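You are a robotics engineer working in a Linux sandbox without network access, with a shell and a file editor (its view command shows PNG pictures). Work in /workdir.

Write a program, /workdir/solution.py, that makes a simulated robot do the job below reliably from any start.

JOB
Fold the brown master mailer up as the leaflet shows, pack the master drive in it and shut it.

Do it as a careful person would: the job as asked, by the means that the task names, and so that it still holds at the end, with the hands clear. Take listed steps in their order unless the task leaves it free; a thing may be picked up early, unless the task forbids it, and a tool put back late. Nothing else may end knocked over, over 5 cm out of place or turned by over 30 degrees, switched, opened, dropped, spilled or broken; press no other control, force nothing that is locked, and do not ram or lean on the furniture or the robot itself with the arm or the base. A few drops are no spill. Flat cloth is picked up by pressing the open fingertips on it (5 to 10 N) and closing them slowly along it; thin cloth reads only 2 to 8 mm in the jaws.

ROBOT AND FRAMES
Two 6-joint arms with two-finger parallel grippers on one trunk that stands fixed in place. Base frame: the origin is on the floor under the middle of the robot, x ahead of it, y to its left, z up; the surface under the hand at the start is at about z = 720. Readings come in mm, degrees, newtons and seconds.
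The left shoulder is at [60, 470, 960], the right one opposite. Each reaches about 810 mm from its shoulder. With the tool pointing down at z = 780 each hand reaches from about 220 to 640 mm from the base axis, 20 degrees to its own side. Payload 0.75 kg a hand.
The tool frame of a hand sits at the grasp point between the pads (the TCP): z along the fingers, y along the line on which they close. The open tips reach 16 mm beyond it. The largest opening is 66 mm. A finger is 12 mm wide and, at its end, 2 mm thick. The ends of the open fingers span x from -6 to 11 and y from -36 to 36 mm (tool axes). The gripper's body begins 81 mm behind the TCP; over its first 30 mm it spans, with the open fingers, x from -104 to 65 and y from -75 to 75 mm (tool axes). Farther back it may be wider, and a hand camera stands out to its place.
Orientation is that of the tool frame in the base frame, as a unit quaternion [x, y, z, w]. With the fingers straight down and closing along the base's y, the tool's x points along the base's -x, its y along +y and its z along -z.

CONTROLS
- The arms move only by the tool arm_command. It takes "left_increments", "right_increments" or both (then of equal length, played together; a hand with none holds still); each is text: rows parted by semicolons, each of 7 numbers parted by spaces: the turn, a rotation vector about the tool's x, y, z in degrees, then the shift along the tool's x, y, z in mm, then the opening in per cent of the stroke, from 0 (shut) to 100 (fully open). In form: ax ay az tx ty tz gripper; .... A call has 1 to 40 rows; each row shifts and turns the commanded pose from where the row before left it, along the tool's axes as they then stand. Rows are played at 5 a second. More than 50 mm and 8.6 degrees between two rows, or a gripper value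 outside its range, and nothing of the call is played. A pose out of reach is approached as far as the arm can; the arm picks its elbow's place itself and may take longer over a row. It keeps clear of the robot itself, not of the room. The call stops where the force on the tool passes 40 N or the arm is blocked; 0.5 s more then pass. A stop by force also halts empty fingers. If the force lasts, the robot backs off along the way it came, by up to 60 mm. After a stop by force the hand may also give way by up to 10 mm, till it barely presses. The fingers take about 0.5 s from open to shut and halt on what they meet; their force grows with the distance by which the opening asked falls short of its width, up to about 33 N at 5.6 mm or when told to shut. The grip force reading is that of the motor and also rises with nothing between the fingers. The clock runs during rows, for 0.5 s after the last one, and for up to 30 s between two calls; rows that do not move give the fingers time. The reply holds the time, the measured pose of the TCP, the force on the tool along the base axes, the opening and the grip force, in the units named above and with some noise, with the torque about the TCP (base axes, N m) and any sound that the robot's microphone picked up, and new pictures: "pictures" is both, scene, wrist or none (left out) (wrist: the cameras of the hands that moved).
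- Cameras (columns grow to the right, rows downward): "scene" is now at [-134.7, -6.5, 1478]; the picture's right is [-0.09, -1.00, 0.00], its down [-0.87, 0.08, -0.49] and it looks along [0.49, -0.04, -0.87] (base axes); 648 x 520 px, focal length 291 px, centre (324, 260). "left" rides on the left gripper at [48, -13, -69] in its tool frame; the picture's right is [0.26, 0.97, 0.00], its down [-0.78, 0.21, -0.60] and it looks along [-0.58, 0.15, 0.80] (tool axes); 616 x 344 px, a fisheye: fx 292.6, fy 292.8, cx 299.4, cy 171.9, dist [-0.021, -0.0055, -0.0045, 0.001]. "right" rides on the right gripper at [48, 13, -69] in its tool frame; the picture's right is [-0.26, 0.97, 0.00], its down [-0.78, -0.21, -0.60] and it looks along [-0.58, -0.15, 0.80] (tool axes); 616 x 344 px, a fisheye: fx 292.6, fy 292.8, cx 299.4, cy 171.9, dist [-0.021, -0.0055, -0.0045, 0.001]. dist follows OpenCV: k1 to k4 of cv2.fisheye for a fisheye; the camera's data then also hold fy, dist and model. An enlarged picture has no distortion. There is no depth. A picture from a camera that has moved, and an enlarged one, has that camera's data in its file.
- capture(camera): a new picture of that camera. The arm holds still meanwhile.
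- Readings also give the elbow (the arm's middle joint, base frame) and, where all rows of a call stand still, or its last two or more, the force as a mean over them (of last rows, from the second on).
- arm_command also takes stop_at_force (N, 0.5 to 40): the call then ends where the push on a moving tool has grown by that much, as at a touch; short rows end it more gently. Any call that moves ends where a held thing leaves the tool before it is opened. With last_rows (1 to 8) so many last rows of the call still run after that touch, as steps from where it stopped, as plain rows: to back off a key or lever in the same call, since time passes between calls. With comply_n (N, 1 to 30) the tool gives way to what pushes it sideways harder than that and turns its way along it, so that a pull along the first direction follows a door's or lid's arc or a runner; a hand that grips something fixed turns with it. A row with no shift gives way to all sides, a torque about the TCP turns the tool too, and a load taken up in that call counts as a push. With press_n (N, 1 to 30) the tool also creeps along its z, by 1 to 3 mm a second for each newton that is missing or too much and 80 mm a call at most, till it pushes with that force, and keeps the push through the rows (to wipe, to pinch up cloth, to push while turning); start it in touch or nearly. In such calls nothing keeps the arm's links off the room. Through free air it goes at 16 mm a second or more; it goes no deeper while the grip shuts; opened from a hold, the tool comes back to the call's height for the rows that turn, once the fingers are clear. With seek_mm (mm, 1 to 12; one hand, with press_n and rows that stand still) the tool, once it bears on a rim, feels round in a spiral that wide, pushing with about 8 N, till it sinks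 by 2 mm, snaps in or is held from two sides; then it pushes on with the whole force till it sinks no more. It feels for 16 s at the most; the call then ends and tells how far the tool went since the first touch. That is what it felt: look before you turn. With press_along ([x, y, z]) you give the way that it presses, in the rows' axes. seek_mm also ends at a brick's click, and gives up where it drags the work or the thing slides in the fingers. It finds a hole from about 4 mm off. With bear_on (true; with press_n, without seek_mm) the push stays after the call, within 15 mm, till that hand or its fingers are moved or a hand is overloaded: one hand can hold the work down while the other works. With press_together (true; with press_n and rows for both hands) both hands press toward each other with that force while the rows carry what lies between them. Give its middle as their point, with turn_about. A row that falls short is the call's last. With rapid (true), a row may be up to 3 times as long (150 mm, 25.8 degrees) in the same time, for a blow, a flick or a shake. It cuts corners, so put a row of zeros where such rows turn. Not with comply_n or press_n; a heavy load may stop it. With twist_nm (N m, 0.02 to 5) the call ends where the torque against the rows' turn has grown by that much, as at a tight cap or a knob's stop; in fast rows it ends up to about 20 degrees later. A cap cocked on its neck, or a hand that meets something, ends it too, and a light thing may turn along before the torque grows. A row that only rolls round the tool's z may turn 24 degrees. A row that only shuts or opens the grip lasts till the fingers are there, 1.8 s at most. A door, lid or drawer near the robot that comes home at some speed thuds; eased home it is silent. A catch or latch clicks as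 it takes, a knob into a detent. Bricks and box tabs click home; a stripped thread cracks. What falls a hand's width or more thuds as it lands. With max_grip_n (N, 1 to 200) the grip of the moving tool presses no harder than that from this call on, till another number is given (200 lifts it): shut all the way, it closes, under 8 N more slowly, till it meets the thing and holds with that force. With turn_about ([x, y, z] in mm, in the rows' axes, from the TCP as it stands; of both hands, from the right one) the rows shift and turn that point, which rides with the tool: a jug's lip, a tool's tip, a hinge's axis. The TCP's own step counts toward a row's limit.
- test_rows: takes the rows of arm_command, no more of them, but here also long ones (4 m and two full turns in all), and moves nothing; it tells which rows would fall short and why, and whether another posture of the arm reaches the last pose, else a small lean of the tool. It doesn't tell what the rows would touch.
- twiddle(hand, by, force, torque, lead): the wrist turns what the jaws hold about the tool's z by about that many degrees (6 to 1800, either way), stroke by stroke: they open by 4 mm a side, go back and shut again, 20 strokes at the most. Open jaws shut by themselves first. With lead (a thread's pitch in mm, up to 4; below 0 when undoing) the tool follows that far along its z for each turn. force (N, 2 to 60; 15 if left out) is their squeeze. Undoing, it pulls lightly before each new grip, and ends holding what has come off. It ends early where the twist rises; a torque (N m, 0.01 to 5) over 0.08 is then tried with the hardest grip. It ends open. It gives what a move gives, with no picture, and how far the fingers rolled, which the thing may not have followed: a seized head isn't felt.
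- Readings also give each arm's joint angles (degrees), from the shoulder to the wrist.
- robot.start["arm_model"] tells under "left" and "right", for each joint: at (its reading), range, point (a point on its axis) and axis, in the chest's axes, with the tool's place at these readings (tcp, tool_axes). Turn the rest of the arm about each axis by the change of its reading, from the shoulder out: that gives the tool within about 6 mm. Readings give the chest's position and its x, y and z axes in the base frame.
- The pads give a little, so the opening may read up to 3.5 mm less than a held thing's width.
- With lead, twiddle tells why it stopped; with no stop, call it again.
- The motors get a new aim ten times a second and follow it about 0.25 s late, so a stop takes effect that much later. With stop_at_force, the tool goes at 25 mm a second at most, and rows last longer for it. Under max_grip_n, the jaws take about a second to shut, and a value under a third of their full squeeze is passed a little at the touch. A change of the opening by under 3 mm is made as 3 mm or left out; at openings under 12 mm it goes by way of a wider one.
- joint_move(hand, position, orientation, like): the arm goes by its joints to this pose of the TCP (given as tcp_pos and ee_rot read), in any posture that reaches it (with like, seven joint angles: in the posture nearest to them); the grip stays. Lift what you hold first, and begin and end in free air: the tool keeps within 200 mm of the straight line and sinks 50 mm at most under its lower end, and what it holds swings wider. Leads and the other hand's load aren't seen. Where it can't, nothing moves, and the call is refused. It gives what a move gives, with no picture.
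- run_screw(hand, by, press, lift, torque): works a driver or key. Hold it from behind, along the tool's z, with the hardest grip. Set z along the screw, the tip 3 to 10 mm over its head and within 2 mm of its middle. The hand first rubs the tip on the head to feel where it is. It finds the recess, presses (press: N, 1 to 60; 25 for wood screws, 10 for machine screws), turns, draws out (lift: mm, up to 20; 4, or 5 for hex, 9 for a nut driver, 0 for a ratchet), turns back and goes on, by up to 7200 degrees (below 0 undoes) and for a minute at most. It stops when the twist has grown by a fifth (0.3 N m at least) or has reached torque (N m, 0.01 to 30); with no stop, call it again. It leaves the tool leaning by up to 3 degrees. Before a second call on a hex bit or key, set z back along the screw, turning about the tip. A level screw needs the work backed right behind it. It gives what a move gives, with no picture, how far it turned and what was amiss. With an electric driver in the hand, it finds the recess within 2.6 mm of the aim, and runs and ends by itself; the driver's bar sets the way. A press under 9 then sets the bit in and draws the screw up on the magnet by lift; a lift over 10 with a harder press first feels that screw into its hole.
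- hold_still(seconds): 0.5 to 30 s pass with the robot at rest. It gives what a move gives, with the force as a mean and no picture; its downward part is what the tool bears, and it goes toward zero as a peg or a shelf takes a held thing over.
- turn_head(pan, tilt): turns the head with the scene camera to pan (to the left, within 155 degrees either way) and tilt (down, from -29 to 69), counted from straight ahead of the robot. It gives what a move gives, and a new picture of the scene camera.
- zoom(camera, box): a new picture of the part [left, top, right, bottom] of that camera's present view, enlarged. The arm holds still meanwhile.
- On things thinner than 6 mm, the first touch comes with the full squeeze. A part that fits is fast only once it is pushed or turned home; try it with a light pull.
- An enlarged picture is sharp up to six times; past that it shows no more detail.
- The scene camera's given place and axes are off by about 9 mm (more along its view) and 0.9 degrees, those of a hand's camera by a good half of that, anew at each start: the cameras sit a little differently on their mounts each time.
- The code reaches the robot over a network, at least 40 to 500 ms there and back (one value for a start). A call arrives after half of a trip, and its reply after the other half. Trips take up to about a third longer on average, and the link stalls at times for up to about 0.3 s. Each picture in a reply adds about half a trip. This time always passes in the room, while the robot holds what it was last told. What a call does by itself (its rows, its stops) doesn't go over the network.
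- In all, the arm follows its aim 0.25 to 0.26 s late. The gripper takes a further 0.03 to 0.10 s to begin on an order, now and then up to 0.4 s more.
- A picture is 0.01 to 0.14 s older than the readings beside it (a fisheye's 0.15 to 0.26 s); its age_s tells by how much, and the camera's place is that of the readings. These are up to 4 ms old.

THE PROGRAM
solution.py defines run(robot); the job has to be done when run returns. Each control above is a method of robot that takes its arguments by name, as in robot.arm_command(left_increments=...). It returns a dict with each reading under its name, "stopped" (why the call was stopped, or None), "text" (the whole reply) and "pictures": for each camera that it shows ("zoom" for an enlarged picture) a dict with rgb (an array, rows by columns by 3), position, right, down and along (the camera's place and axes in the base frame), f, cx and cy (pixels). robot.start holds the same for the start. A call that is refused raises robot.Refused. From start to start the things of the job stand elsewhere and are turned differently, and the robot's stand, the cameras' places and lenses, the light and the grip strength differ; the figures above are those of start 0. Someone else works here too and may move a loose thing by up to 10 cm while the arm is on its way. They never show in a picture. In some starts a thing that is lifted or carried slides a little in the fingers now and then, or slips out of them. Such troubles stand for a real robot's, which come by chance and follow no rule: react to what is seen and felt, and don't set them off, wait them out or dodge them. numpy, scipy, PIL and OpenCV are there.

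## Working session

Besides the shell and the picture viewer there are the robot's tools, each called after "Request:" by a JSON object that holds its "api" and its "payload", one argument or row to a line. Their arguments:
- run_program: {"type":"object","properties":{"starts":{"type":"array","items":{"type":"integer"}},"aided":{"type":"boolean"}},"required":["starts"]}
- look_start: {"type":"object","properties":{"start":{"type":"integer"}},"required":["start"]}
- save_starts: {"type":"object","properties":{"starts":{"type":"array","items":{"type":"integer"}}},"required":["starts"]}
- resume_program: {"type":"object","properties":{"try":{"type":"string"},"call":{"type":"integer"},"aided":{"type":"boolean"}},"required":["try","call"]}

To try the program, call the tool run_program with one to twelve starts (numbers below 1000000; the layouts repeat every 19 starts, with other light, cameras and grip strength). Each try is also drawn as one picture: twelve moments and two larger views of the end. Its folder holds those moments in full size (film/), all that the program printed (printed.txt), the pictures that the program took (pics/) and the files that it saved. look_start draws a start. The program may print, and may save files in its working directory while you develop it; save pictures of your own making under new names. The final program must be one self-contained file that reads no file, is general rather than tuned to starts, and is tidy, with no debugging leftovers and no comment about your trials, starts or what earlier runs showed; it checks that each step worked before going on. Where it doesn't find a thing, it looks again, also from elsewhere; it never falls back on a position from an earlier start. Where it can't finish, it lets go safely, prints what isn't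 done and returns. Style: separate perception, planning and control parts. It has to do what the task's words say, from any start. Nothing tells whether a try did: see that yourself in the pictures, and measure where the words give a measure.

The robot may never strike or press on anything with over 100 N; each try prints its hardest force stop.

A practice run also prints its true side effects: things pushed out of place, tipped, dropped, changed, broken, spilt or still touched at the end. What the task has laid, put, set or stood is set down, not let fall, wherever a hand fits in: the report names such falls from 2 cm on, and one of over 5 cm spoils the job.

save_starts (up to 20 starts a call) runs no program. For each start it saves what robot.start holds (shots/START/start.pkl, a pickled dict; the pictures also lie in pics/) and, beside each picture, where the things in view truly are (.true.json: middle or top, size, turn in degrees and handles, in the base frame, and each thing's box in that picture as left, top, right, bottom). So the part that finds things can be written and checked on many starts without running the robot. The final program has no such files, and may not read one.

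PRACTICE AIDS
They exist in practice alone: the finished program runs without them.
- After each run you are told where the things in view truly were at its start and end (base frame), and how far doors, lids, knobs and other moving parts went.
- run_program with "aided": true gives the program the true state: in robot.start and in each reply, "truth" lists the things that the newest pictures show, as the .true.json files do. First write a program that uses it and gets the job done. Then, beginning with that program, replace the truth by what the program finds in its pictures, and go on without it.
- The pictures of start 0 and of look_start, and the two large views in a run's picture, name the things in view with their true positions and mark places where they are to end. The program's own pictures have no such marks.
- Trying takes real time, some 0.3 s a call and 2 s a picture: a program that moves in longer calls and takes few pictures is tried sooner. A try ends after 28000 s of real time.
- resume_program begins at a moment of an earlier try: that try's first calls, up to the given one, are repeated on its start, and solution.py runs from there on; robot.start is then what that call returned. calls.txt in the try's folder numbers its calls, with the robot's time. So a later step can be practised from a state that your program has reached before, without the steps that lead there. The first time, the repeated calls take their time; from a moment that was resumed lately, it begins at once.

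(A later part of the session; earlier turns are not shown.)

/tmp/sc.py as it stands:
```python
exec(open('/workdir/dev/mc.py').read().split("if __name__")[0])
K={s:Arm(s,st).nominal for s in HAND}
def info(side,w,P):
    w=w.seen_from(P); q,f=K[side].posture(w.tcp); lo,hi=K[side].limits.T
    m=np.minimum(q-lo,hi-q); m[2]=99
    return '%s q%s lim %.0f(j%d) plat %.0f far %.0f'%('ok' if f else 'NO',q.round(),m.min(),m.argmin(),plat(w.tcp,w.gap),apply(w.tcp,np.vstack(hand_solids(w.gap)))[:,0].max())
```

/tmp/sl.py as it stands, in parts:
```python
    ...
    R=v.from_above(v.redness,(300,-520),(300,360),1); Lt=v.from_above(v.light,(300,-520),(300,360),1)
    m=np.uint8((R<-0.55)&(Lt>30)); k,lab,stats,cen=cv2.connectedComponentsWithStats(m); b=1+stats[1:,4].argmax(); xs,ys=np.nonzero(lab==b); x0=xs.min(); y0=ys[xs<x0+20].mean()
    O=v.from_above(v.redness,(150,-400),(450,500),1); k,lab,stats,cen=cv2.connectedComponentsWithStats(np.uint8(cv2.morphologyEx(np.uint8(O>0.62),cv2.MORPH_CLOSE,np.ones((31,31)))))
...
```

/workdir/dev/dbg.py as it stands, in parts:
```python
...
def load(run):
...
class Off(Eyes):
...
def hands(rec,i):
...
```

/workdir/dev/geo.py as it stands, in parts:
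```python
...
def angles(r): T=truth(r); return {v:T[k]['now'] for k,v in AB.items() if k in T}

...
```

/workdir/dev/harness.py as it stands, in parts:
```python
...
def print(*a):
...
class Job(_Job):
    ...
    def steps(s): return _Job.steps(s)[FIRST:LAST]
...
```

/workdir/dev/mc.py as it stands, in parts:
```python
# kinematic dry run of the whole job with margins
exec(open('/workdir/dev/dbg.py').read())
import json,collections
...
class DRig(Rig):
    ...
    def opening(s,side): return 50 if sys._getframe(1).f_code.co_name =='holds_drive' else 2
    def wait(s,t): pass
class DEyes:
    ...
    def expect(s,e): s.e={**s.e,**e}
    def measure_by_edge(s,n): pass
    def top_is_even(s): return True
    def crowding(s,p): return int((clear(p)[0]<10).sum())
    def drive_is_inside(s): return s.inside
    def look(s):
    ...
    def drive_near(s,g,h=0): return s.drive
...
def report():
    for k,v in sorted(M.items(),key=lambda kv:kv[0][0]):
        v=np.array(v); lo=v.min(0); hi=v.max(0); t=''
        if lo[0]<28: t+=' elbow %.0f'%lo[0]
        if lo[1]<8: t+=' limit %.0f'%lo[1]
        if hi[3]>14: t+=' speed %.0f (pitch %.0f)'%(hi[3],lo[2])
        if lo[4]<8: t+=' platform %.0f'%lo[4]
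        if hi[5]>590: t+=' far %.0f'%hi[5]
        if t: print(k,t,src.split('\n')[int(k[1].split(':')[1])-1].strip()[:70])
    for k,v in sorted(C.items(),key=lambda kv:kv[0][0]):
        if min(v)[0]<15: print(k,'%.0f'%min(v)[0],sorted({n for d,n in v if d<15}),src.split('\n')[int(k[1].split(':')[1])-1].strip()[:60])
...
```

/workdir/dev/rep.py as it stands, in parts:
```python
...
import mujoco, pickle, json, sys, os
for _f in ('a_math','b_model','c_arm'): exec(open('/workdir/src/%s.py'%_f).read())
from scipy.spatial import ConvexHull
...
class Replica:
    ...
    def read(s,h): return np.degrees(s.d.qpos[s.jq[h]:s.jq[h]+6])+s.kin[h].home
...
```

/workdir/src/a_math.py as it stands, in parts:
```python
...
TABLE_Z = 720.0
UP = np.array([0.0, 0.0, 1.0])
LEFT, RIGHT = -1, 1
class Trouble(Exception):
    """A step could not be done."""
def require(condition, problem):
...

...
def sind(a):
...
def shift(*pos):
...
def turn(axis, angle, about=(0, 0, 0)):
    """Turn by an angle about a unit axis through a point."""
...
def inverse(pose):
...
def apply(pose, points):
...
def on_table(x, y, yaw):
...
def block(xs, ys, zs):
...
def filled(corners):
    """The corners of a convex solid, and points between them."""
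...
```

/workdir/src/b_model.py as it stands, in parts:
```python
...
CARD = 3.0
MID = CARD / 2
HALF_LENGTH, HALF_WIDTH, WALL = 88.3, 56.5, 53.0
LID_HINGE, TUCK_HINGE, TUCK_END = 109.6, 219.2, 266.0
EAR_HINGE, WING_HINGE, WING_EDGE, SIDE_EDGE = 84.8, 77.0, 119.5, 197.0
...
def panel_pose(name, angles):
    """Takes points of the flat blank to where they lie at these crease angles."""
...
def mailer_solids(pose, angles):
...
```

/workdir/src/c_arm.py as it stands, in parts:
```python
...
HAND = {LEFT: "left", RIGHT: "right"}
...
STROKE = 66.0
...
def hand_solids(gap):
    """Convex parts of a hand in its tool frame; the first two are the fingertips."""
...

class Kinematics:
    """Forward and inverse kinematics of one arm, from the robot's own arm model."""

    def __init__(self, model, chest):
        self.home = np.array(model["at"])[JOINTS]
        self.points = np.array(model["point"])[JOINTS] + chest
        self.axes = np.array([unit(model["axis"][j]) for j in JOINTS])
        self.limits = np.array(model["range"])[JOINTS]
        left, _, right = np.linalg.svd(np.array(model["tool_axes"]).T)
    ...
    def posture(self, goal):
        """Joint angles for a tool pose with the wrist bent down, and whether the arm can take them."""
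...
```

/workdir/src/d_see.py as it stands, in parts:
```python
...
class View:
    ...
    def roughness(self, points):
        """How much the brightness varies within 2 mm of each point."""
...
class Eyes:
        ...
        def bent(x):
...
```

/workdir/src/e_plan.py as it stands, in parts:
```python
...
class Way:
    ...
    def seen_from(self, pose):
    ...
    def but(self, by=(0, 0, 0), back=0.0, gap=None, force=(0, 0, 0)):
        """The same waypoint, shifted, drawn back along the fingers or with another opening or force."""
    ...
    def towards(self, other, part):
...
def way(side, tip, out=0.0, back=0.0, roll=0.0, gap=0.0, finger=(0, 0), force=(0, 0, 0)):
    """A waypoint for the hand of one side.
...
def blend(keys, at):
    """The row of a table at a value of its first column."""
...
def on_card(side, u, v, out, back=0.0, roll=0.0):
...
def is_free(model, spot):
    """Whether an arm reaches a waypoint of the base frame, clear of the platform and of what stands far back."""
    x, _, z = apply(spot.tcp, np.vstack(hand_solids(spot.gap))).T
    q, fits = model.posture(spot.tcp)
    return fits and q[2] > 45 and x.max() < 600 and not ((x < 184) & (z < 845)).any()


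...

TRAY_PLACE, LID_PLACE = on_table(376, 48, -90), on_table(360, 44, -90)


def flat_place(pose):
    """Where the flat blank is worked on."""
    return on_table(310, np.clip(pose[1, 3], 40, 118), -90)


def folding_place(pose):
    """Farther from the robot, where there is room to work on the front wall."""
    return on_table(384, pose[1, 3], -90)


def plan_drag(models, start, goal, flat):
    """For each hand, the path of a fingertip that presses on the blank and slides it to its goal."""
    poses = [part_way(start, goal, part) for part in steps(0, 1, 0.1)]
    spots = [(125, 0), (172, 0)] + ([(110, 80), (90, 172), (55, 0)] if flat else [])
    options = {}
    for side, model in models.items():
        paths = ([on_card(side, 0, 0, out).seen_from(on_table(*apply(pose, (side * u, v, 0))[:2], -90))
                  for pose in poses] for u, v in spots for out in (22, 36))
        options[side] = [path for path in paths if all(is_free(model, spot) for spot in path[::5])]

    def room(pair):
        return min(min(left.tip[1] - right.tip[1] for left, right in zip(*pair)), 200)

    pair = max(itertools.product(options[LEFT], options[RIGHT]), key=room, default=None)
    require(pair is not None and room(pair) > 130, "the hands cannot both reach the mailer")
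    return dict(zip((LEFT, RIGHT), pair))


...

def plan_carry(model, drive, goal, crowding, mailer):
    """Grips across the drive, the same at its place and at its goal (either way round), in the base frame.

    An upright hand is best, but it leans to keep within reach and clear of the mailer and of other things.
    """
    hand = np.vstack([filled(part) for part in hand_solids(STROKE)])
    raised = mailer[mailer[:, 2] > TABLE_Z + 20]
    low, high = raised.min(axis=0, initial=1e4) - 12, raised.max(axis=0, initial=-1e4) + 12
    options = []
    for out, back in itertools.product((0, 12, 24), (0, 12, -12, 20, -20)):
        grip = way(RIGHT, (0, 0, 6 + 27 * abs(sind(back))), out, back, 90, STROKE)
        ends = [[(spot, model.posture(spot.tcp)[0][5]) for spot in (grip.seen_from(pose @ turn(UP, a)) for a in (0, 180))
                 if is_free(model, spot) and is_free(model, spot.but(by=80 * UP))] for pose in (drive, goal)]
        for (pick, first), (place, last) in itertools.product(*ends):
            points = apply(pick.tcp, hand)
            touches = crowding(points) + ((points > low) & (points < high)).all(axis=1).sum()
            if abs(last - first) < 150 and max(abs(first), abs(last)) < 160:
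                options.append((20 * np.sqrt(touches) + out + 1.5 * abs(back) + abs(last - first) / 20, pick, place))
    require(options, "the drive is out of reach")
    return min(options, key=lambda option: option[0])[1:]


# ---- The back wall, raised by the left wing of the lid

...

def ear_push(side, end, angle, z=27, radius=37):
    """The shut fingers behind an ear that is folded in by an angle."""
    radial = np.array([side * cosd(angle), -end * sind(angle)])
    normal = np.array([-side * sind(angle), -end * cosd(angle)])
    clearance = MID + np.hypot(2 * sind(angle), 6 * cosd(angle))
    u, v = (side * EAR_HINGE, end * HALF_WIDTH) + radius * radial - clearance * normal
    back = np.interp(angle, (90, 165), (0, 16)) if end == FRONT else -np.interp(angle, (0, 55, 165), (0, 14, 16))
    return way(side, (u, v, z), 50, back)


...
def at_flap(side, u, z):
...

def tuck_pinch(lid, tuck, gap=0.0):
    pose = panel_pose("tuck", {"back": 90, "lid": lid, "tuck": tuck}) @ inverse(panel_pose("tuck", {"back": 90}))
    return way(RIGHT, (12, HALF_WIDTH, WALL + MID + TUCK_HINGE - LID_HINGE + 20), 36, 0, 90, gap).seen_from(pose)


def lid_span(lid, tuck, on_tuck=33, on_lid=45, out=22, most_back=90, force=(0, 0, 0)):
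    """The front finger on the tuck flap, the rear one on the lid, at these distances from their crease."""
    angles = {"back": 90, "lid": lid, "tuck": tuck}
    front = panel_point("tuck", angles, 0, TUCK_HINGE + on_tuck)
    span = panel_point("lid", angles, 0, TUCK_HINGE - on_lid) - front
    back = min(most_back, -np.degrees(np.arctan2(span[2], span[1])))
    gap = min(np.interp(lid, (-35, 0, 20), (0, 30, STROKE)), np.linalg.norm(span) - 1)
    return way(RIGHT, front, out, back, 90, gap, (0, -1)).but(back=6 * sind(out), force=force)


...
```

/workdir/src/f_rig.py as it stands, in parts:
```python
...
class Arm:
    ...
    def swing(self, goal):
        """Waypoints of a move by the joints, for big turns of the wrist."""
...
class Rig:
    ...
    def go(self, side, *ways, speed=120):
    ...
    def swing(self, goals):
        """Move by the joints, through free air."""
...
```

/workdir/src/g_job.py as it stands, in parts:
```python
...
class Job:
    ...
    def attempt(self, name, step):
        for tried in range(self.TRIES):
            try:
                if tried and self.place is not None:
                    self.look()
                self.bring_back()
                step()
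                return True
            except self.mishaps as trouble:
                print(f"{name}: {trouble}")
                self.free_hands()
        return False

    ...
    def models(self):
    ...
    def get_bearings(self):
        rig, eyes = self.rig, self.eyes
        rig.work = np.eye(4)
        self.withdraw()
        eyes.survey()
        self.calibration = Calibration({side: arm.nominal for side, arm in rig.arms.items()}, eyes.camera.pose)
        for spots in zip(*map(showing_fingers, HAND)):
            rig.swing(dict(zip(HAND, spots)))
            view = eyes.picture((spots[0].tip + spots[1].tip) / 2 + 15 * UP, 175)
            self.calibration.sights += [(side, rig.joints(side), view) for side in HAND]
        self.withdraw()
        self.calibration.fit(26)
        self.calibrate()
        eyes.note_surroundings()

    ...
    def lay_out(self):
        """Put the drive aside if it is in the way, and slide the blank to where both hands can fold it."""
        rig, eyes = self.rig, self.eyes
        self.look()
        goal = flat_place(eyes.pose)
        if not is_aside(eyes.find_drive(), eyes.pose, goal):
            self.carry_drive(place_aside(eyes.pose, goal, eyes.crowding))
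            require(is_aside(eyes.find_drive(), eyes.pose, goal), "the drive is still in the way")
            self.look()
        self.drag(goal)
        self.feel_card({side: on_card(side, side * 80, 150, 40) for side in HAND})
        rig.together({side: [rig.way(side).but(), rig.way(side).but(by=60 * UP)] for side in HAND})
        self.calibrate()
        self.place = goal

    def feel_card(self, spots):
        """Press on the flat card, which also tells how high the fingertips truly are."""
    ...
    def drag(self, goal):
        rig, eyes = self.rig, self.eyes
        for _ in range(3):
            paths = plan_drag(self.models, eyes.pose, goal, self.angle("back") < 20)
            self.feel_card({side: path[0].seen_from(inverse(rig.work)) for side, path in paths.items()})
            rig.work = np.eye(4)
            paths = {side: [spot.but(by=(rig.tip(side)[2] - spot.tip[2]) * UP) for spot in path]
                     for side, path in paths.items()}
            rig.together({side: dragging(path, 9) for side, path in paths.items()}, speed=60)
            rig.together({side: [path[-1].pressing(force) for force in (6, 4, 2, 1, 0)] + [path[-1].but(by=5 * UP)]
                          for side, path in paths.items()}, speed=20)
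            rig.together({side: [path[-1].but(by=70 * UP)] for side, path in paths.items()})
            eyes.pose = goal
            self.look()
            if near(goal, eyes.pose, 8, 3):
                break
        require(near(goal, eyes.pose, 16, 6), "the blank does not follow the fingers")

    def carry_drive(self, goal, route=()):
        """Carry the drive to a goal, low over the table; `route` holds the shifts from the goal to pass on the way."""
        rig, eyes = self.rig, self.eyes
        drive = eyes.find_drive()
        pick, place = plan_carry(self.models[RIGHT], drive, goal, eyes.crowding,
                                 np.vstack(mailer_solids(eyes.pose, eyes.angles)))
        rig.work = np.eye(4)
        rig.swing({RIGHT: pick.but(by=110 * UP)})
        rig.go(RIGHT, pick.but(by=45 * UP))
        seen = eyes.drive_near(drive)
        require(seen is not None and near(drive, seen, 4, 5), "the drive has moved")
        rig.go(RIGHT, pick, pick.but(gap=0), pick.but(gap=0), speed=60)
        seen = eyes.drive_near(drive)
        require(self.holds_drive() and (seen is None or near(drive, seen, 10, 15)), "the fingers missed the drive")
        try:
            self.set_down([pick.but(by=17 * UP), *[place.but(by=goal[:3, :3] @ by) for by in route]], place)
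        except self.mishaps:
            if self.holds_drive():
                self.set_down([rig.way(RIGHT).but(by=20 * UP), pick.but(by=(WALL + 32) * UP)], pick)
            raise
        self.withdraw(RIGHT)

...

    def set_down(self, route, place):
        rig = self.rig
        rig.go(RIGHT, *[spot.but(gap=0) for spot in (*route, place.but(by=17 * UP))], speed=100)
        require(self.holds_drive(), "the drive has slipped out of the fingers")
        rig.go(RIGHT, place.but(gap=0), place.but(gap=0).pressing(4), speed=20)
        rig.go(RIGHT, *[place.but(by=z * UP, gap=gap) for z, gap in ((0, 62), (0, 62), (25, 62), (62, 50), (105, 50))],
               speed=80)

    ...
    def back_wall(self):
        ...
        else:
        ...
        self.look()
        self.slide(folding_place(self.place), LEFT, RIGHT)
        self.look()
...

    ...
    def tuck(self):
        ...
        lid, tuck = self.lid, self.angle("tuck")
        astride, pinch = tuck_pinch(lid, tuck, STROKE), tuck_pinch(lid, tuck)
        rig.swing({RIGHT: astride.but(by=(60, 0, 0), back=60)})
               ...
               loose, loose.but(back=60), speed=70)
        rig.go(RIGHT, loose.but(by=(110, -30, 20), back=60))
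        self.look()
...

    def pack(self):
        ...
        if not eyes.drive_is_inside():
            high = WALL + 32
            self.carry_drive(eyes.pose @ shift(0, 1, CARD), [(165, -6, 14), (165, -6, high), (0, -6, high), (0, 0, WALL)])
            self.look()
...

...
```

```bash
cd /workdir; sed -i 's/m=np.uint8((R<-0.55)&(Lt>30))/m=cv2.morphologyEx(np.uint8((R<Palette(v).redness-0.25)\&(Lt>12)),cv2.MORPH_OPEN,np.ones((9,9)))/; s/b=1+stats\[1:,4\].argmax()/b=1+np.where(stats[1:,4]>500,stats[1:,1],999).argmin()/' /tmp/sl.py; python3 /tmp/sl.py; python3 dev/mc.py "for n in range(19): dry(n,n)" | cut -c1-170
```

```text
0 [ 431. -392.]; 1 [ 475. -330.]; 2 [ 424. -376.]; 3 [ 458. -351.]; 4 [ 397. -463.]; 5 [ 449. -453.]; 6 [ 442. -289.]; 7 [ 442. -394.]; 8 [ 470. -291.]; 9 [ 417. -345.]; 10 [ 440. -238.]; 11 [ 443. -305.]; 12 [ 445. -338.]; 13 [ 453. -341.]; 14 [ 461. -437.]; 15 [ 401. -248.]; 16 [ 400. -285.]; 17 [ 401. -290.]; 18 [ 457. -243.]; (1, 'carry_drive:1442', 'r')  far 594 rig.swing({RIGHT: pick.but(by=110 * UP)})
(1, 'carry_drive:1443', 'r')  far 594 rig.go(RIGHT, pick.but(by=45 * UP))
(1, 'carry_drive:1446', 'r')  limit 8 far 594 rig.go(RIGHT, pick, pick.but(gap=0), pick.but(gap=0), speed=60)
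(1, 'set_down:1462', 'r')  far 594 rig.go(RIGHT, *[spot.but(gap=0) for spot in (*route, place.but(by=17 *
(1, 'set_down:1464', 'r')  far 591 rig.go(RIGHT, place.but(gap=0), place.but(gap=0).pressing(4), speed=20
(1, 'set_down:1465', 'r')  far 591 rig.go(RIGHT, *[place.but(by=z * UP, gap=gap) for z, gap in ((0, 62), 
(1, 'feel_card:1413', 'l')  platform 7 rig.together({side: [spot.but(by=15 * UP)] for side, spot in spots.ite
(1, 'feel_card:1413', 'r')  limit 5 rig.together({side: [spot.but(by=15 * UP)] for side, spot in spots.ite
(1, 'feel_card:1414', 'l')  platform 6 rig.together({side: [spot, spot.pressing(8), spot.pressing(8)] for sid
(1, 'feel_card:1414', 'r')  limit 2 rig.together({side: [spot, spot.pressing(8), spot.pressing(8)] for sid
(1, 'drag:1425', 'r')  limit 7 rig.together({side: dragging(path, 9) for side, path in paths.items()}
(1, 'lay_out:1404', 'r')  limit 5 rig.together({side: [rig.way(side).but(), rig.way(side).but(by=60 * UP
(2, 'pry_wing:1502', 'l')  far 612 rig.swing({LEFT: beside_wing(8, 100), RIGHT: holder.but(by=100 * UP)})
(2, 'pry_wing:1504', 'r')  limit 2 self.hold(holder, RIGHT, 19)
(2, 'pry_wing:1510', 'l')  far 615 rig.go(LEFT, beside_wing(7, 40), beside_wing(7, 15))
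(2, 'pry_wing:1511', 'l')  far 615 rig.go(LEFT, beside_wing(7, 0), beside_wing(7, -1).pressing(5), speed=
(2, 'pry_wing:1518', 'l')  far 615 rig.together({LEFT: path, RIGHT: [holder.but(force=holder.force - spot
(2, 'pry_wing:1518', 'r')  limit 2 rig.together({LEFT: path, RIGHT: [holder.but(force=holder.force - spot
(2, 'pry_wing:1520', 'l')  far 615 rig.go(LEFT, rig.way(LEFT).but(), beside_wing(14, 30))
(2, 'back_wall:1475', 'l')  far 619 rig.go(LEFT, beside_wing(10, 25), *round_to_wing())
(2, 'back_wall:1476', 'r')  limit 3 self.unhold(RIGHT)
(2, 'back_wall:1477', 'r')  limit 6 platform 0 self.hold(holder, RIGHT, 16)
(2, 'back_wall:1492', 'r')  limit 6 platform 1 self.unhold(RIGHT)
(2, 'crease_back:1527', 'r')  platform 3 self.hold(on_card(RIGHT, 76, -97, 45, -15), RIGHT, 24)
(2, 'crease_back:1533', 'r')  platform 4 self.unhold(RIGHT)
(3, 'front_wall:1561', 'l')  limit 6 platform -5 rig.go(LEFT, before_front(110).but(by=(0, 10, 0)), before_front(75), b
(3, 'front_wall:1562', 'l')  limit 7 platform 4 rig.go(LEFT, *[front_push(angle, np.interp(angle, (8, 30, 120, 150), (
(3, 'front_wall:1565', 'l')  limit 7 rig.go(LEFT, *[front_push(angle, max(0, (angle - 90) / 9)) for angle i
(4, 'ears:1583', 'l')  speed 18 (pitch 35) far 606 rig.go(side, ear_push(side, end, -42, 75, 45), ear_push(side, end, -42
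(4, 'ears:1585', 'l')  far 594 rig.go(side, *[ear_push(side, end, angle) for angle in steps(-25, 160,
(5, 'ears:1583', 'r')  speed 23 (pitch 25) far 603 rig.go(side, ear_push(side, end, -42, 75, 45), ear_push(side, end, -42
(5, 'ears:1585', 'r')  far 590 rig.go(side, *[ear_push(side, end, angle) for angle in steps(-25, 160,
(6, 'right_back_wall:1613', 'r')  far 644 rig.go(side, behind_lid(side, 85, lid, 160), behind_lid(side, 60, lid,
(6, 'right_back_wall:1615', 'r')  far 634 rig.go(side, behind_lid(side, 80, lid), behind_lid(side, 95, lid), spe
(6, 'right_back_wall:1616', 'r')  far 612 rig.go(side, behind_lid(side, 80, lid), behind_lid(side, 80, lid, 170)
(6, 'roll_side:1623', 'r')  far 593 rig.go(side, at_flap(side, SIDE_EDGE + 12, 70), at_flap(side, SIDE_EDG
(7, 'seat_tabs:1643', 'l')  speed 16 (pitch 29) rig.go(side, loose, loose, loose.but(back=60), loose.but(by=(side * 80
(10, 'tuck:1685', 'r')  speed 48 (pitch 1) rig.go(RIGHT, *[tuck_pinch(*blend([(0, lid, tuck), (1, -80, 120)], par
(10, 'tuck:1689', 'r')  speed 46 (pitch 1) rig.go(RIGHT, *[tuck_pinch(*blend([(0, -80, 120), (1, -45, 68)], part)
(11, 'carry_drive:1442', 'r')  far 600 rig.swing({RIGHT: pick.but(by=110 * UP)})
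(11, 'carry_drive:1443', 'r')  far 600 rig.go(RIGHT, pick.but(by=45 * UP))
(11, 'carry_drive:1446', 'r')  far 600 rig.go(RIGHT, pick, pick.but(gap=0), pick.but(gap=0), speed=60)
(11, 'set_down:1462', 'r')  far 600 rig.go(RIGHT, *[spot.but(gap=0) for spot in (*route, place.but(by=17 *
(12, 'shut:1715', 'r')  far 593 rig.go(RIGHT, ready.but(by=(70, 0, 10)), ready)
(12, 'shut:1720', 'l')  limit 7 rig.go(LEFT, behind_box(26, 70, -100), behind_box(26, 30), behind_box(
(12, 'shut:1721', 'l')  limit 6 rig.go(LEFT, behind_box(12, 8), behind_box(12, 3), behind_box(12, 3).p
(12, 'shut:1728', 'l')  limit 6 rig.together({RIGHT: [on_lid(90, 10).but(by=70 * UP), on_lid(90, 0).bu
(1, 'feel_card:1414', 'r', 'drive') 1 [0, 2, 3, 4, 6, 8, 10, 11, 13, 14, 15, 16, 17, 18] rig.together({side: [spot, spot.pressing(8), spot.pressing(8
(1, 'lay_out:1404', 'r', 'drive') 1 [0, 2, 3, 4, 6, 8, 10, 11, 13, 14, 15, 16, 17, 18] rig.together({side: [rig.way(side).but(), rig.way(side).but(
(2, 'pry_wing:1504', 'r', 'drive') 15 [0] self.hold(holder, RIGHT, 19)
(2, 'pry_wing:1518', 'r', 'drive') 15 [0] rig.together({LEFT: path, RIGHT: [holder.but(force=holder.fo
(2, 'back_wall:1476', 'r', 'drive') 15 [0] self.unhold(RIGHT)
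(5, 'ears:1583', 'r', 'drive') 4 [0, 1, 2, 3, 4, 5, 6, 7, 8, 9, 10, 11, 12, 13, 14, 15, 16, 17, 18] rig.go(side, ear_push(side, end, -42, 75, 45), ear_push(side
(5, 'ears:1585', 'r', 'drive') 4 [0, 1, 2, 3, 4, 5, 6, 7, 8, 9, 10, 11, 12, 13, 14, 15, 16, 17, 18] rig.go(side, *[ear_push(side, end, angle) for angle in steps
(6, 'roll_side:1623', 'r', 'mic') -2 [10, 15, 18] rig.go(side, at_flap(side, SIDE_EDGE + 12, 70), at_flap(side
(6, 'roll_side:1625', 'r', 'mic') 3 [10, 15, 18] rig.go(side, at_flap(side, SIDE_EDGE - 18, 9), speed=60)
(11, 'carry_drive:1443', 'r', 'mic') 14 [10] rig.go(RIGHT, pick.but(by=45 * UP))
(11, 'carry_drive:1446', 'r', 'mic') 10 [10, 18] rig.go(RIGHT, pick, pick.but(gap=0), pick.but(gap=0), speed=
(11, 'set_down:1462', 'r', 'mic') -7 [10, 15, 18] rig.go(RIGHT, *[spot.but(gap=0) for spot in (*route, place.b
```

```bash
cd /workdir; cat > /tmp/ed.py <<'EOF'
def sub(f,a,b,n=1):
    f='/workdir/'+f; s=open(f).read(); assert s.count(a)>=1,(f,a); assert n==0 or s.count(a)==n,(f,a,s.count(a)); open(f,'w').write(s.replace(a,b))
def between(f,a,b,new):
    f='/workdir/'+f; s=open(f).read(); i=s.index(a); j=s.index(b,i); open(f,'w').write(s[:i]+new+s[j:])
A,B,C,D,E,F,G=['src/%s.py'%n for n in 'a_math b_model c_arm d_see e_plan f_rig g_job'.split()]
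EOF
python3 - <<'EOF'
exec(open('/tmp/ed.py').read())
between(E,'def plan_carry(','# ---- The back wall, raised','''def plan_carry(model, drive, goal, route, crowding, mailer):
    """The grip on the drive, the waypoints of its route and the grip at its goal (either way round).

    An upright hand is best, but it leans to keep within reach, and clear of the mailer and of other things.
    """
    raised = mailer[mailer[:, 2] > TABLE_Z + 20]
    low, high = raised.min(axis=0, initial=1e4) - 12, raised.max(axis=0, initial=-1e4) + 12
    options = []
    for out, back in itertools.product((0, 12, 24), (0, 12, -12, 20, -20)):
        grip = way(RIGHT, (0, 0, 6 + 27 * abs(sind(back))), out, back, 90, STROKE)
        ends = [[spot for spot in (grip.seen_from(pose), grip.seen_from(pose @ turn(UP, 180)))
                 if is_free(model, spot) and is_free(model, spot.but(by=80 * UP))] for pose in (drive, goal)]
        for pick, place in itertools.product(*ends):
            first, last = (model.posture(spot.tcp)[0][5] for spot in (pick, place))
            if abs(last - first) > 150 or max(abs(first), abs(last)) > 160:
                continue
            path = [pick.but(by=LOW * UP), *[place.but(by=goal[:3, :3] @ by) for by in route], place.but(by=LOW * UP)]
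            passed = [pick] + [path[0].towards(path[1], part) for part in steps(0.2, 1, 0.2)]
            touches = sum(crowding(apply(spot.tcp, OPEN_HAND)) for spot in passed)
            touches += ((apply(pick.tcp, OPEN_HAND) > low) & (apply(pick.tcp, OPEN_HAND) < high)).all(axis=1).sum()
            options.append((10 * np.sqrt(touches) + out + 1.5 * abs(back) + abs(last - first) / 20, pick, path, place))
    require(options, "the drive is out of reach")
    return min(options, key=lambda option: option[0])[1:]


''')
sub(E,"LID_PLACE = on_table(376, 48, -90), on_table(360, 44, -90)\n","""LID_PLACE = on_table(376, 48, -90), on_table(360, 44, -90)
LOW = 17  # the height at which the drive is carried
OVER_THE_WALL = [(158, -6, LOW - CARD), (158, -6, WALL + 32), (0, -6, WALL + 32), (0, 0, WALL)]
""")
sub(E,"np.clip(pose[1, 3], 40, 118)","np.clip(pose[1, 3], 40, 108)")
between(E,'def folding_place(','def plan_drag(','''def folding_place(pose, crowding):
    """Farther from the robot, where there is room to work on the front wall, and on the right side flap."""
    hand = at_flap(RIGHT, SIDE_EDGE + 16, 9).tcp
    return min((on_table(384, y, -90) for y in steps(pose[1, 3], 138, 6)),
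               key=lambda place: crowding(apply(place @ hand, OPEN_HAND)))


''')
sub(C,'''class Kinematics:''','''OPEN_HAND = np.unique(np.vstack([filled(part) for part in hand_solids(STROKE)]), axis=0)


class Kinematics:''')
between(E,'def tuck_pinch(','def lid_span(','''def tuck_pinch(lid, tuck, out, gap=0.0):
    pose = panel_pose("tuck", {"back": 90, "lid": lid, "tuck": tuck}) @ inverse(panel_pose("tuck", {"back": 90}))
    return way(RIGHT, (12, HALF_WIDTH, WALL + MID + TUCK_HINGE - LID_HINGE + 20), out, 0, 90, gap).seen_from(pose)


def tuck_lean(model, pose, lid, tuck):
    """The least lean of the hand at which the arm gets to the tuck flap with its elbow still bent."""
    for out in steps(24, 42, 2):
        q, fits = model.posture(tuck_pinch(lid, tuck, out).but(back=40).seen_from(pose).tcp)
        if fits and q[2] > 30:
            return out
    raise Trouble("the tuck flap is out of reach")


''')
sub(E,"z=27, radius=37","z=30, radius=37")
sub(G,"folding_place(self.place)","folding_place(self.place, eyes.crowding)")
sub(G,"self.feel_card({side: on_card(side, side * 80, 150, 40) for side in HAND})","self.feel_card({LEFT: on_card(LEFT, -80, 160, 36), RIGHT: on_card(RIGHT, 66, 150, 38, -10, 90)})")
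between(G,"        pick, place = plan_carry(","        rig.work = np.eye(4)","""        pick, path, place = plan_carry(self.models[RIGHT], drive, goal, route, eyes.crowding,
                                       np.vstack(mailer_solids(eyes.pose, eyes.angles)))
""")
sub(G,"self.set_down([pick.but(by=17 * UP), *[place.but(by=goal[:3, :3] @ by) for by in route]], place)","self.set_down(path, place)")
sub(G,"pick.but(by=(WALL + 32) * UP)], pick)","pick.but(by=(WALL + 32) * UP), path[0]], pick)")
sub(G,"def set_down(self, route, place):","def set_down(self, path, place):")
sub(G,"for spot in (*route, place.but(by=17 * UP))]","for spot in path]")
between(G,"            high = WALL + 32\n","            self.look()","            self.carry_drive(eyes.pose @ shift(0, 1, CARD), OVER_THE_WALL)\n")
between(G,"        astride, pinch = tuck_pinch","        rig.go(RIGHT, loose.but(by=(110",'''        out = tuck_lean(self.models[RIGHT], self.eyes.pose, lid, tuck)

        def folding(start, end, step):
            return [tuck_pinch(*blend([(0, *start), (1, *end)], part), out) for part in steps(0, 1, step)]

        astride, loose = tuck_pinch(lid, tuck, out, STROKE), tuck_pinch(-45, 68, out, 40)
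        rig.swing({RIGHT: astride.but(by=(60, 0, 0), back=50)})
        rig.go(RIGHT, astride.but(back=40), astride, astride.but(gap=0), astride.but(gap=0), speed=80)
        require(rig.opening(RIGHT) > 1, "the fingers missed the tuck flap")
        self.eyes.expect({"lid": -43, "tuck": 67})
        rig.go(RIGHT, *folding((lid, tuck), (-80, 120), 0.08), speed=70)
        rig.wait(4)
        rig.go(RIGHT, *folding((-80, 120), (-45, 68), 0.2), loose, loose.but(back=60), speed=70)
''')
sub('dev/mc.py',"        if lo[0]<28","        if lo[0]<24")
sub('dev/mc.py',"if hi[5]>590","if hi[5]>650")
sub('dev/mc.py',"if lo[1]<8","if lo[1]<6")
EOF
python3 dev/mc.py "for n in range(19): dry(n,n)" | cut -c1-170
```

```text
(1, 'feel_card:1432', 'l')  platform 7 rig.together({side: [spot.but(by=15 * UP)] for side, spot in spots.ite
(1, 'feel_card:1432', 'r')  limit 5 rig.together({side: [spot.but(by=15 * UP)] for side, spot in spots.ite
(1, 'feel_card:1433', 'l')  platform 6 rig.together({side: [spot, spot.pressing(8), spot.pressing(8)] for sid
(1, 'feel_card:1433', 'r')  limit 2 rig.together({side: [spot, spot.pressing(8), spot.pressing(8)] for sid
(2, 'pry_wing:1523', 'r')  limit 4 self.hold(holder, RIGHT, 19)
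(2, 'pry_wing:1537', 'r')  limit 4 rig.together({LEFT: path, RIGHT: [holder.but(force=holder.force - spot
(2, 'back_wall:1495', 'r')  limit 5 self.unhold(RIGHT)
(2, 'back_wall:1496', 'r')  limit 6 platform 0 self.hold(holder, RIGHT, 16)
(2, 'back_wall:1511', 'r')  limit 6 platform 1 self.unhold(RIGHT)
(2, 'crease_back:1546', 'r')  platform 3 self.hold(on_card(RIGHT, 76, -97, 45, -15), RIGHT, 24)
(2, 'crease_back:1552', 'r')  platform 4 self.unhold(RIGHT)
(3, 'front_wall:1580', 'l')  platform -5 rig.go(LEFT, before_front(110).but(by=(0, 10, 0)), before_front(75), b
(3, 'front_wall:1581', 'l')  platform 4 rig.go(LEFT, *[front_push(angle, np.interp(angle, (8, 30, 120, 150), (
(4, 'ears:1602', 'l')  speed 18 (pitch 35) rig.go(side, ear_push(side, end, -42, 75, 45), ear_push(side, end, -42
(5, 'ears:1602', 'r')  speed 23 (pitch 25) rig.go(side, ear_push(side, end, -42, 75, 45), ear_push(side, end, -42
(6, 'right_back_wall:1632', 'r')  limit 5 rig.go(side, behind_lid(side, 85, lid, 160), behind_lid(side, 60, lid,
(7, 'seat_tabs:1662', 'l')  speed 16 (pitch 29) rig.go(side, loose, loose, loose.but(back=60), loose.but(by=(side * 80
(10, 'tuck:1709', 'r')  speed 28 (pitch 3) rig.go(RIGHT, *folding((lid, tuck), (-80, 120), 0.08), speed=70)
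(10, 'tuck:1711', 'r')  speed 24 (pitch 3) rig.go(RIGHT, *folding((-80, 120), (-45, 68), 0.2), loose, loose.but(b
(2, 'pry_wing:1523', 'r', 'drive') 13 [0, 3, 10, 15] self.hold(holder, RIGHT, 19)
(2, 'pry_wing:1537', 'r', 'drive') 13 [0, 3, 10, 15] rig.together({LEFT: path, RIGHT: [holder.but(force=holder.fo
(2, 'back_wall:1495', 'r', 'drive') 13 [0, 3, 10, 15] self.unhold(RIGHT)
(5, 'ears:1602', 'r', 'drive') 7 [0, 1, 2, 3, 4, 6, 7, 8, 9, 10, 11, 12, 13, 14, 15, 16, 17, 18] rig.go(side, ear_push(side, end, -42, 75, 45), ear_push(side
(5, 'ears:1604', 'r', 'drive') 7 [0, 1, 2, 3, 4, 5, 6, 7, 8, 9, 10, 11, 12, 13, 14, 15, 16, 17, 18] rig.go(side, *[ear_push(side, end, angle) for angle in steps
(6, 'roll_side:1642', 'r', 'mic') 13 [18] rig.go(side, at_flap(side, SIDE_EDGE + 12, 70), at_flap(side
(11, 'set_down:1481', 'r', 'mic') 7 [10, 15] rig.go(RIGHT, *[spot.but(gap=0) for spot in path], speed=100
```

```bash
cd /workdir; python3 - <<'EOF'
exec(open('/tmp/ed.py').read())
sub(E,"return fits and q[2] > 45 and x.max() < 600 and not ((x < 184) & (z < 845)).any()","easy = q[1] < model.limits[1, 1] - 7 and q[2] > 45\n    return fits and easy and x.max() < 610 and not ((x < 184) & (z < 845)).any()")
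EOF
cat > /tmp/e3.py <<'EOF'
exec(open('/workdir/dev/dbg.py').read())
rec,looks=load('040_start24'); by={L['i']:L for L in looks}
def eyes(i,j=None):
    L=by[i]; E=Off(rec,L,j); E.GAZES=[0]; E.gaze=0; return E
for i in (114,122,227,236):
    E=eyes(i); E.look(); 
    if i==114: E.measure_by_edge('front'); print(E.angles['front'])
    if i==122: E.measure_by_edge(('front ear',-1)); print(E.angles['front ear',-1])
    if i>200: print(E.top_is_even(),[round(float(E.view.roughness(apply(E.pose,block(steps(u-4,u+4,2),steps(-42,42,1),[WALL+CARD]))).reshape(5,-1).mean(0).max()),2) for u in (-64,64)])
for i,j in ((222,221),(222,222),(210,210),(222,227),(222,236)):
    E=eyes(i,j); E.pose,E.angles,_=by[i]['out']; p=E.drive_near(E.pose,CARD); print(i,j,E.drive_is_inside(),p is not None and p[:2,3])
E=eyes(210,215); E.extra=hands(rec,215); E.pose,E.angles,_=by[210]['out']; print(E.drive_near(on_table(493,-234,90))[:2,3])
EOF
python3 /tmp/e3.py; python3 /tmp/pl.py 2>&1 | tail -1; python3 dev/mc.py "for n in range(19): dry(n,n+20,1,2)" | cut -c1-150
```

```text
87.0
84.0
False [2.07, 2.06]
True [0.16, 0.07]
222 221 True [368.8  28.6]
222 222 True [368.8  28.7]
210 210 False False
222 227 False False
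222 236 False False
[ 493.  -233.9]
TypeError: place_aside() missing 1 required positional argument: 'crowding'
15 35 laying the blank out the hands cannot both reach the mailer [('lay_out', 1422)]
(1, 'carry_drive:1466', 'r')  platform 8 rig.go(RIGHT, pick, pick.but(gap=0), pick.but(gap=0), speed=60)
(1, 'feel_card:1434', 'r', 'drive') 12 [0, 3, 6, 10] rig.together({side: [spot, spot.pressing(8), spot.pressing(8
(1, 'lay_out:1424', 'r', 'drive') 12 [0, 3, 6, 10] rig.together({side: [rig.way(side).but(), rig.way(side).but(
```

```bash
cd /workdir; cat > /tmp/s1.py <<'EOF'
exec(open('/tmp/sc.py').read())
for P in (on_table(290,245,-53),on_table(249,205,-124),on_table(339,217,-109),on_table(304,232,-86)):
  print()
  for side in (1,-1):
    o=''
    for u,v in [(125, 0), (172, 0),(110, 80), (90, 172), (55, 0)]:
        for out in (22,36):
            w=on_card(side,0,0,out).seen_from(on_table(*apply(P,(side*u,v,0))[:2],-90)); q,f=K[side].posture(w.tcp); x,_,z=apply(w.tcp,np.vstack(hand_solids(0))).T
            o+=' %d,%d/%d:%s%.0f,%.0f%s'%(u,v,out,'' if f else 'NO',70-q[1],q[2],'P' if ((x<184)&(z<845)).any() else 'F' if x.max()>610 else '')
    print(o)
EOF
python3 /tmp/s1.py
```

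```text
 125,0/22:NO-5,25 125,0/36:NO2,44 172,0/22:NO-5,25 172,0/36:6,53 110,80/22:NO-14,7 110,80/36:NO-16,8 90,172/22:NO-13,7 90,172/36:NO-19,0 55,0/22:NO-11,13 55,0/36:NO-22,-3
 125,0/22:51,159P 125,0/36:42,159P 172,0/22:50,166P 172,0/36:40,163P 110,80/22:48,146 110,80/36:42,144 90,172/22:42,128 90,172/36:36,125 55,0/22:49,147 55,0/36:42,149

 125,0/22:20,78P 125,0/36:23,91P 172,0/22:26,92P 172,0/36:28,103P 110,80/22:21,80 110,80/36:24,92 90,172/22:19,76 90,172/36:21,88 55,0/22:6,49P 55,0/36:13,69P
 125,0/22:45,137 125,0/36:40,138 172,0/22:44,133 172,0/36:39,133 110,80/22:39,121 110,80/36:36,123 90,172/22:30,99 90,172/36:28,103 55,0/22:46,139 55,0/36:41,143

 125,0/22:13,63 125,0/36:17,77 172,0/22:21,80 172,0/36:23,92 110,80/22:6,47 110,80/36:11,65 90,172/22:NO-15,5 90,172/36:NO-3,35 55,0/22:NO-18,-0 55,0/36:3,47
 125,0/22:41,125 125,0/36:37,126 172,0/22:40,123 172,0/36:35,122 110,80/22:33,107 110,80/36:30,108 90,172/22:22,81F 90,172/36:20,84F 55,0/22:41,126 55,0/36:38,129

 125,0/22:10,56 125,0/36:15,72 172,0/22:18,73 172,0/36:21,85 110,80/22:NO-7,21 110,80/36:NO1,44 90,172/22:NO-17,-0 90,172/36:NO-20,-0 55,0/22:NO-19,-2 55,0/36:NO1,44
 125,0/22:48,144 125,0/36:41,143 172,0/22:48,145 172,0/36:41,142 110,80/22:42,127 110,80/36:37,126 90,172/22:32,104 90,172/36:29,104 55,0/22:46,139 55,0/36:41,141
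```

```bash
cd /workdir; ls; wc -l src/*.py; cat dev/mk.sh; cat src/a_math.py src/b_model.py
```

```text
__pycache__
dev
old
pics
runs
shots
solution.py
src
start0
  122 src/a_math.py
   81 src/b_model.py
   93 src/c_arm.py
  438 src/d_see.py
  340 src/e_plan.py
  157 src/f_rig.py
  533 src/g_job.py
 1764 total
#!/bin/bash
# mk.sh ["extra code"] [try call]
cd /workdir
{ cat src/[a-g]_*.py dev/harness.py; echo "$1"
[ -n "$2" ] && echo "RESUME=('$2',$3)"; } > solution.py
python3 -m py_compile solution.py
"""Fold the roll-end mailer, pack the drive in it and shut it.

Parts: geometry and models, perception, planning (tool paths) and control.
Lengths are in mm, angles in degrees and forces in newtons.
"""
import copy
import itertools
import re

import cv2
import numpy as np
from scipy.ndimage import map_coordinates
from scipy.spatial.transform import Rotation

# ======================================================================
# Geometry
# ======================================================================

TABLE_Z = 720.0
UP = np.array([0.0, 0.0, 1.0])
LEFT, RIGHT = -1, 1


class Trouble(Exception):
    """A step could not be done."""


def require(condition, problem):
    if not condition:
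        raise Trouble(problem)


def steps(first, last, size):
    return np.linspace(first, last, max(1, int(np.ceil(abs(last - first) / size))) + 1)


def sind(a):
    return np.sin(np.radians(a))


def cosd(a):
    return np.cos(np.radians(a))


def unit(v):
    v = np.asarray(v, float)
    return v / np.linalg.norm(v)


def at_most(v, length):
    return v * length / max(length, np.linalg.norm(v))


def cross(a, b):
    return np.array([a[1] * b[2] - a[2] * b[1], a[2] * b[0] - a[0] * b[2], a[0] * b[1] - a[1] * b[0]])


def wrap(angle, period=360.0):
    return (angle + period / 2) % period - period / 2


def frame(rot=np.eye(3), pos=(0, 0, 0)):
    out = np.eye(4)
    out[:3, :3], out[:3, 3] = rot, pos
    return out


def shift(*pos):
    return frame(pos=pos)


def turn(axis, angle, about=(0, 0, 0)):
    """Turn by an angle about a unit axis through a point."""
    x, y, z = axis
    skew = np.array([[0, -z, y], [z, 0, -x], [-y, x, 0]], float)
    rot = np.eye(3) + sind(angle) * skew + (1 - cosd(angle)) * skew @ skew
    return frame(rot, about - rot @ about)


def inverse(pose):
    return frame(pose[:3, :3].T, -pose[:3, :3].T @ pose[:3, 3])


def apply(pose, points):
    return np.asarray(points, float) @ pose[:3, :3].T + pose[:3, 3]


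def rotvec(rot):
    return np.degrees(Rotation.from_matrix(rot).as_rotvec())


def spin(vector):
    return Rotation.from_rotvec(np.radians(vector)).as_matrix()


def on_table(x, y, yaw):
    return shift(x, y, TABLE_Z) @ turn(UP, yaw)


def yaw_of(pose):
    return np.degrees(np.arctan2(pose[1, 0], pose[0, 0]))


def part_way(start, goal, part):
    """A pose on the table, between two others."""
    x, y = start[:2, 3] + (goal[:2, 3] - start[:2, 3]) * part
    return on_table(x, y, yaw_of(start) + yaw_of(inverse(start) @ goal) * part)


def near(pose, other, distance, angle):
    between = inverse(pose) @ other
    return np.linalg.norm(between[:3, 3]) < distance and abs(yaw_of(between)) < angle


def block(xs, ys, zs):
    return np.array(list(itertools.product(xs, ys, zs)), float)


def filled(corners):
    """The corners of a convex solid, and points between them."""
    return np.vstack([(corners[:, None] * part + corners * (1 - part)).reshape(-1, 3) for part in (0.25, 0.5)])


# ======================================================================
# The mailer and the drive: u runs to the right, v towards the lid, z up from the table
# ======================================================================

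CARD = 3.0
MID = CARD / 2
HALF_LENGTH, HALF_WIDTH, WALL = 88.3, 56.5, 53.0
LID_HINGE, TUCK_HINGE, TUCK_END = 109.6, 219.2, 266.0
EAR_HINGE, WING_HINGE, WING_EDGE, SIDE_EDGE = 84.8, 77.0, 119.5, 197.0
TOP_HINGE, INNER_HINGE = 141.2, 148.1
FRONT, BACK = -1, 1
EAR = {FRONT: "front ear", BACK: "back ear"}
DRIVE = np.vstack([block((-43, 43), (-22, 22), (5, 16)) + 5 * unit(outward)
                   for outward in block(*[(-1, 0, 1)] * 3) if outward.any()])
CUT_EDGES = {"front": block(steps(-82, 82, 2), [-109.5], [MID]),
             **{(EAR[FRONT], side): block(side * steps(94, 112, 1), [-106.5], [MID]) for side in (LEFT, RIGHT)}}


def mirrored(outline):
    return [(-u, v) for u, v in reversed(outline)]


def whole(half):
    return half + mirrored(half)


def make_panels():
    """Panel name -> (parent, point on its crease, outward direction, outline in the flat blank)."""
    panels = {
        "base": (None, None, None, whole([(88.3, -56.5), (88.3, 56.5)])),
        "front": ("base", (0, -HALF_WIDTH), (0, -1),
                  whole([(0.1, -99), (5, -100.5), (8.6, -104), (10.2, -109.5), (84.8, -109.5), (84.8, -56.5)])),
        "back": ("base", (0, HALF_WIDTH), (0, 1), whole([(84.8, 56.5), (84.8, 109.6)])),
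        "lid": ("back", (0, LID_HINGE), (0, 1), whole([(77, 109.6), (77, 219.2)])),
        "tuck": ("lid", (0, TUCK_HINGE), (0, 1),
                 whole([(71.5, 219.2), (71.5, 245), (69, 254), (62, 262), (52, 266)])),
    }
    ear = [(84.8, 59.6), (132, 59.6), (135.6, 63), (135.6, 91.5), (111, 105.8), (84.8, 107.5)]
    right_half = {
        "back ear": ("back", EAR_HINGE, ear),
        "front ear": ("front", EAR_HINGE, [(u, -v) for u, v in reversed(ear)]),
        "outer": ("base", HALF_LENGTH, [(88.3, -58), (141.2, -58), (141.2, 58), (88.3, 58)]),
        "top": ("outer", TOP_HINGE, [(141.2, -54.5), (148.1, -54.5), (148.1, 54.5), (141.2, 54.5)]),
        "inner": ("top", INNER_HINGE, [(148.1, -54.5), (197, -51.3), (197, 51.3), (148.1, 54.5)]),
        "wing": ("lid", WING_HINGE, [(77, 113), (88, 114.5), (101, 128), (111, 142.5), (119.5, 158.5),
                                     (119.5, 198), (77, 213)]),
    }
    for side in (LEFT, RIGHT):
        for name, (parent, hinge, outline) in right_half.items():
            parent = (parent, side) if parent in right_half else parent
            panels[name, side] = (parent, (side * hinge, 0), (side, 0), outline if side > 0 else mirrored(outline))
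    return panels


PANELS = make_panels()


def panel_pose(name, angles):
    """Takes points of the flat blank to where they lie at these crease angles."""
    parent, hinge, outward, _ = PANELS[name]
    if parent is None:
        return np.eye(4)
    fold = turn((outward[1], -outward[0], 0), angles.get(name, 0.0), np.array([*hinge, MID]))
    return panel_pose(parent, angles) @ fold


def panel_point(name, angles, u, v, z=0.0):
    return apply(panel_pose(name, angles), (u, v, z))


def slab(outline, low, high):
    return np.array([(u, v, z) for z in (low, high) for u, v in outline], float)


SLABS = {name: slab(panel[3], 0, CARD) for name, panel in PANELS.items()}


def mailer_solids(pose, angles):
    return [apply(pose @ panel_pose(name, angles), corners) for name, corners in SLABS.items()]
```

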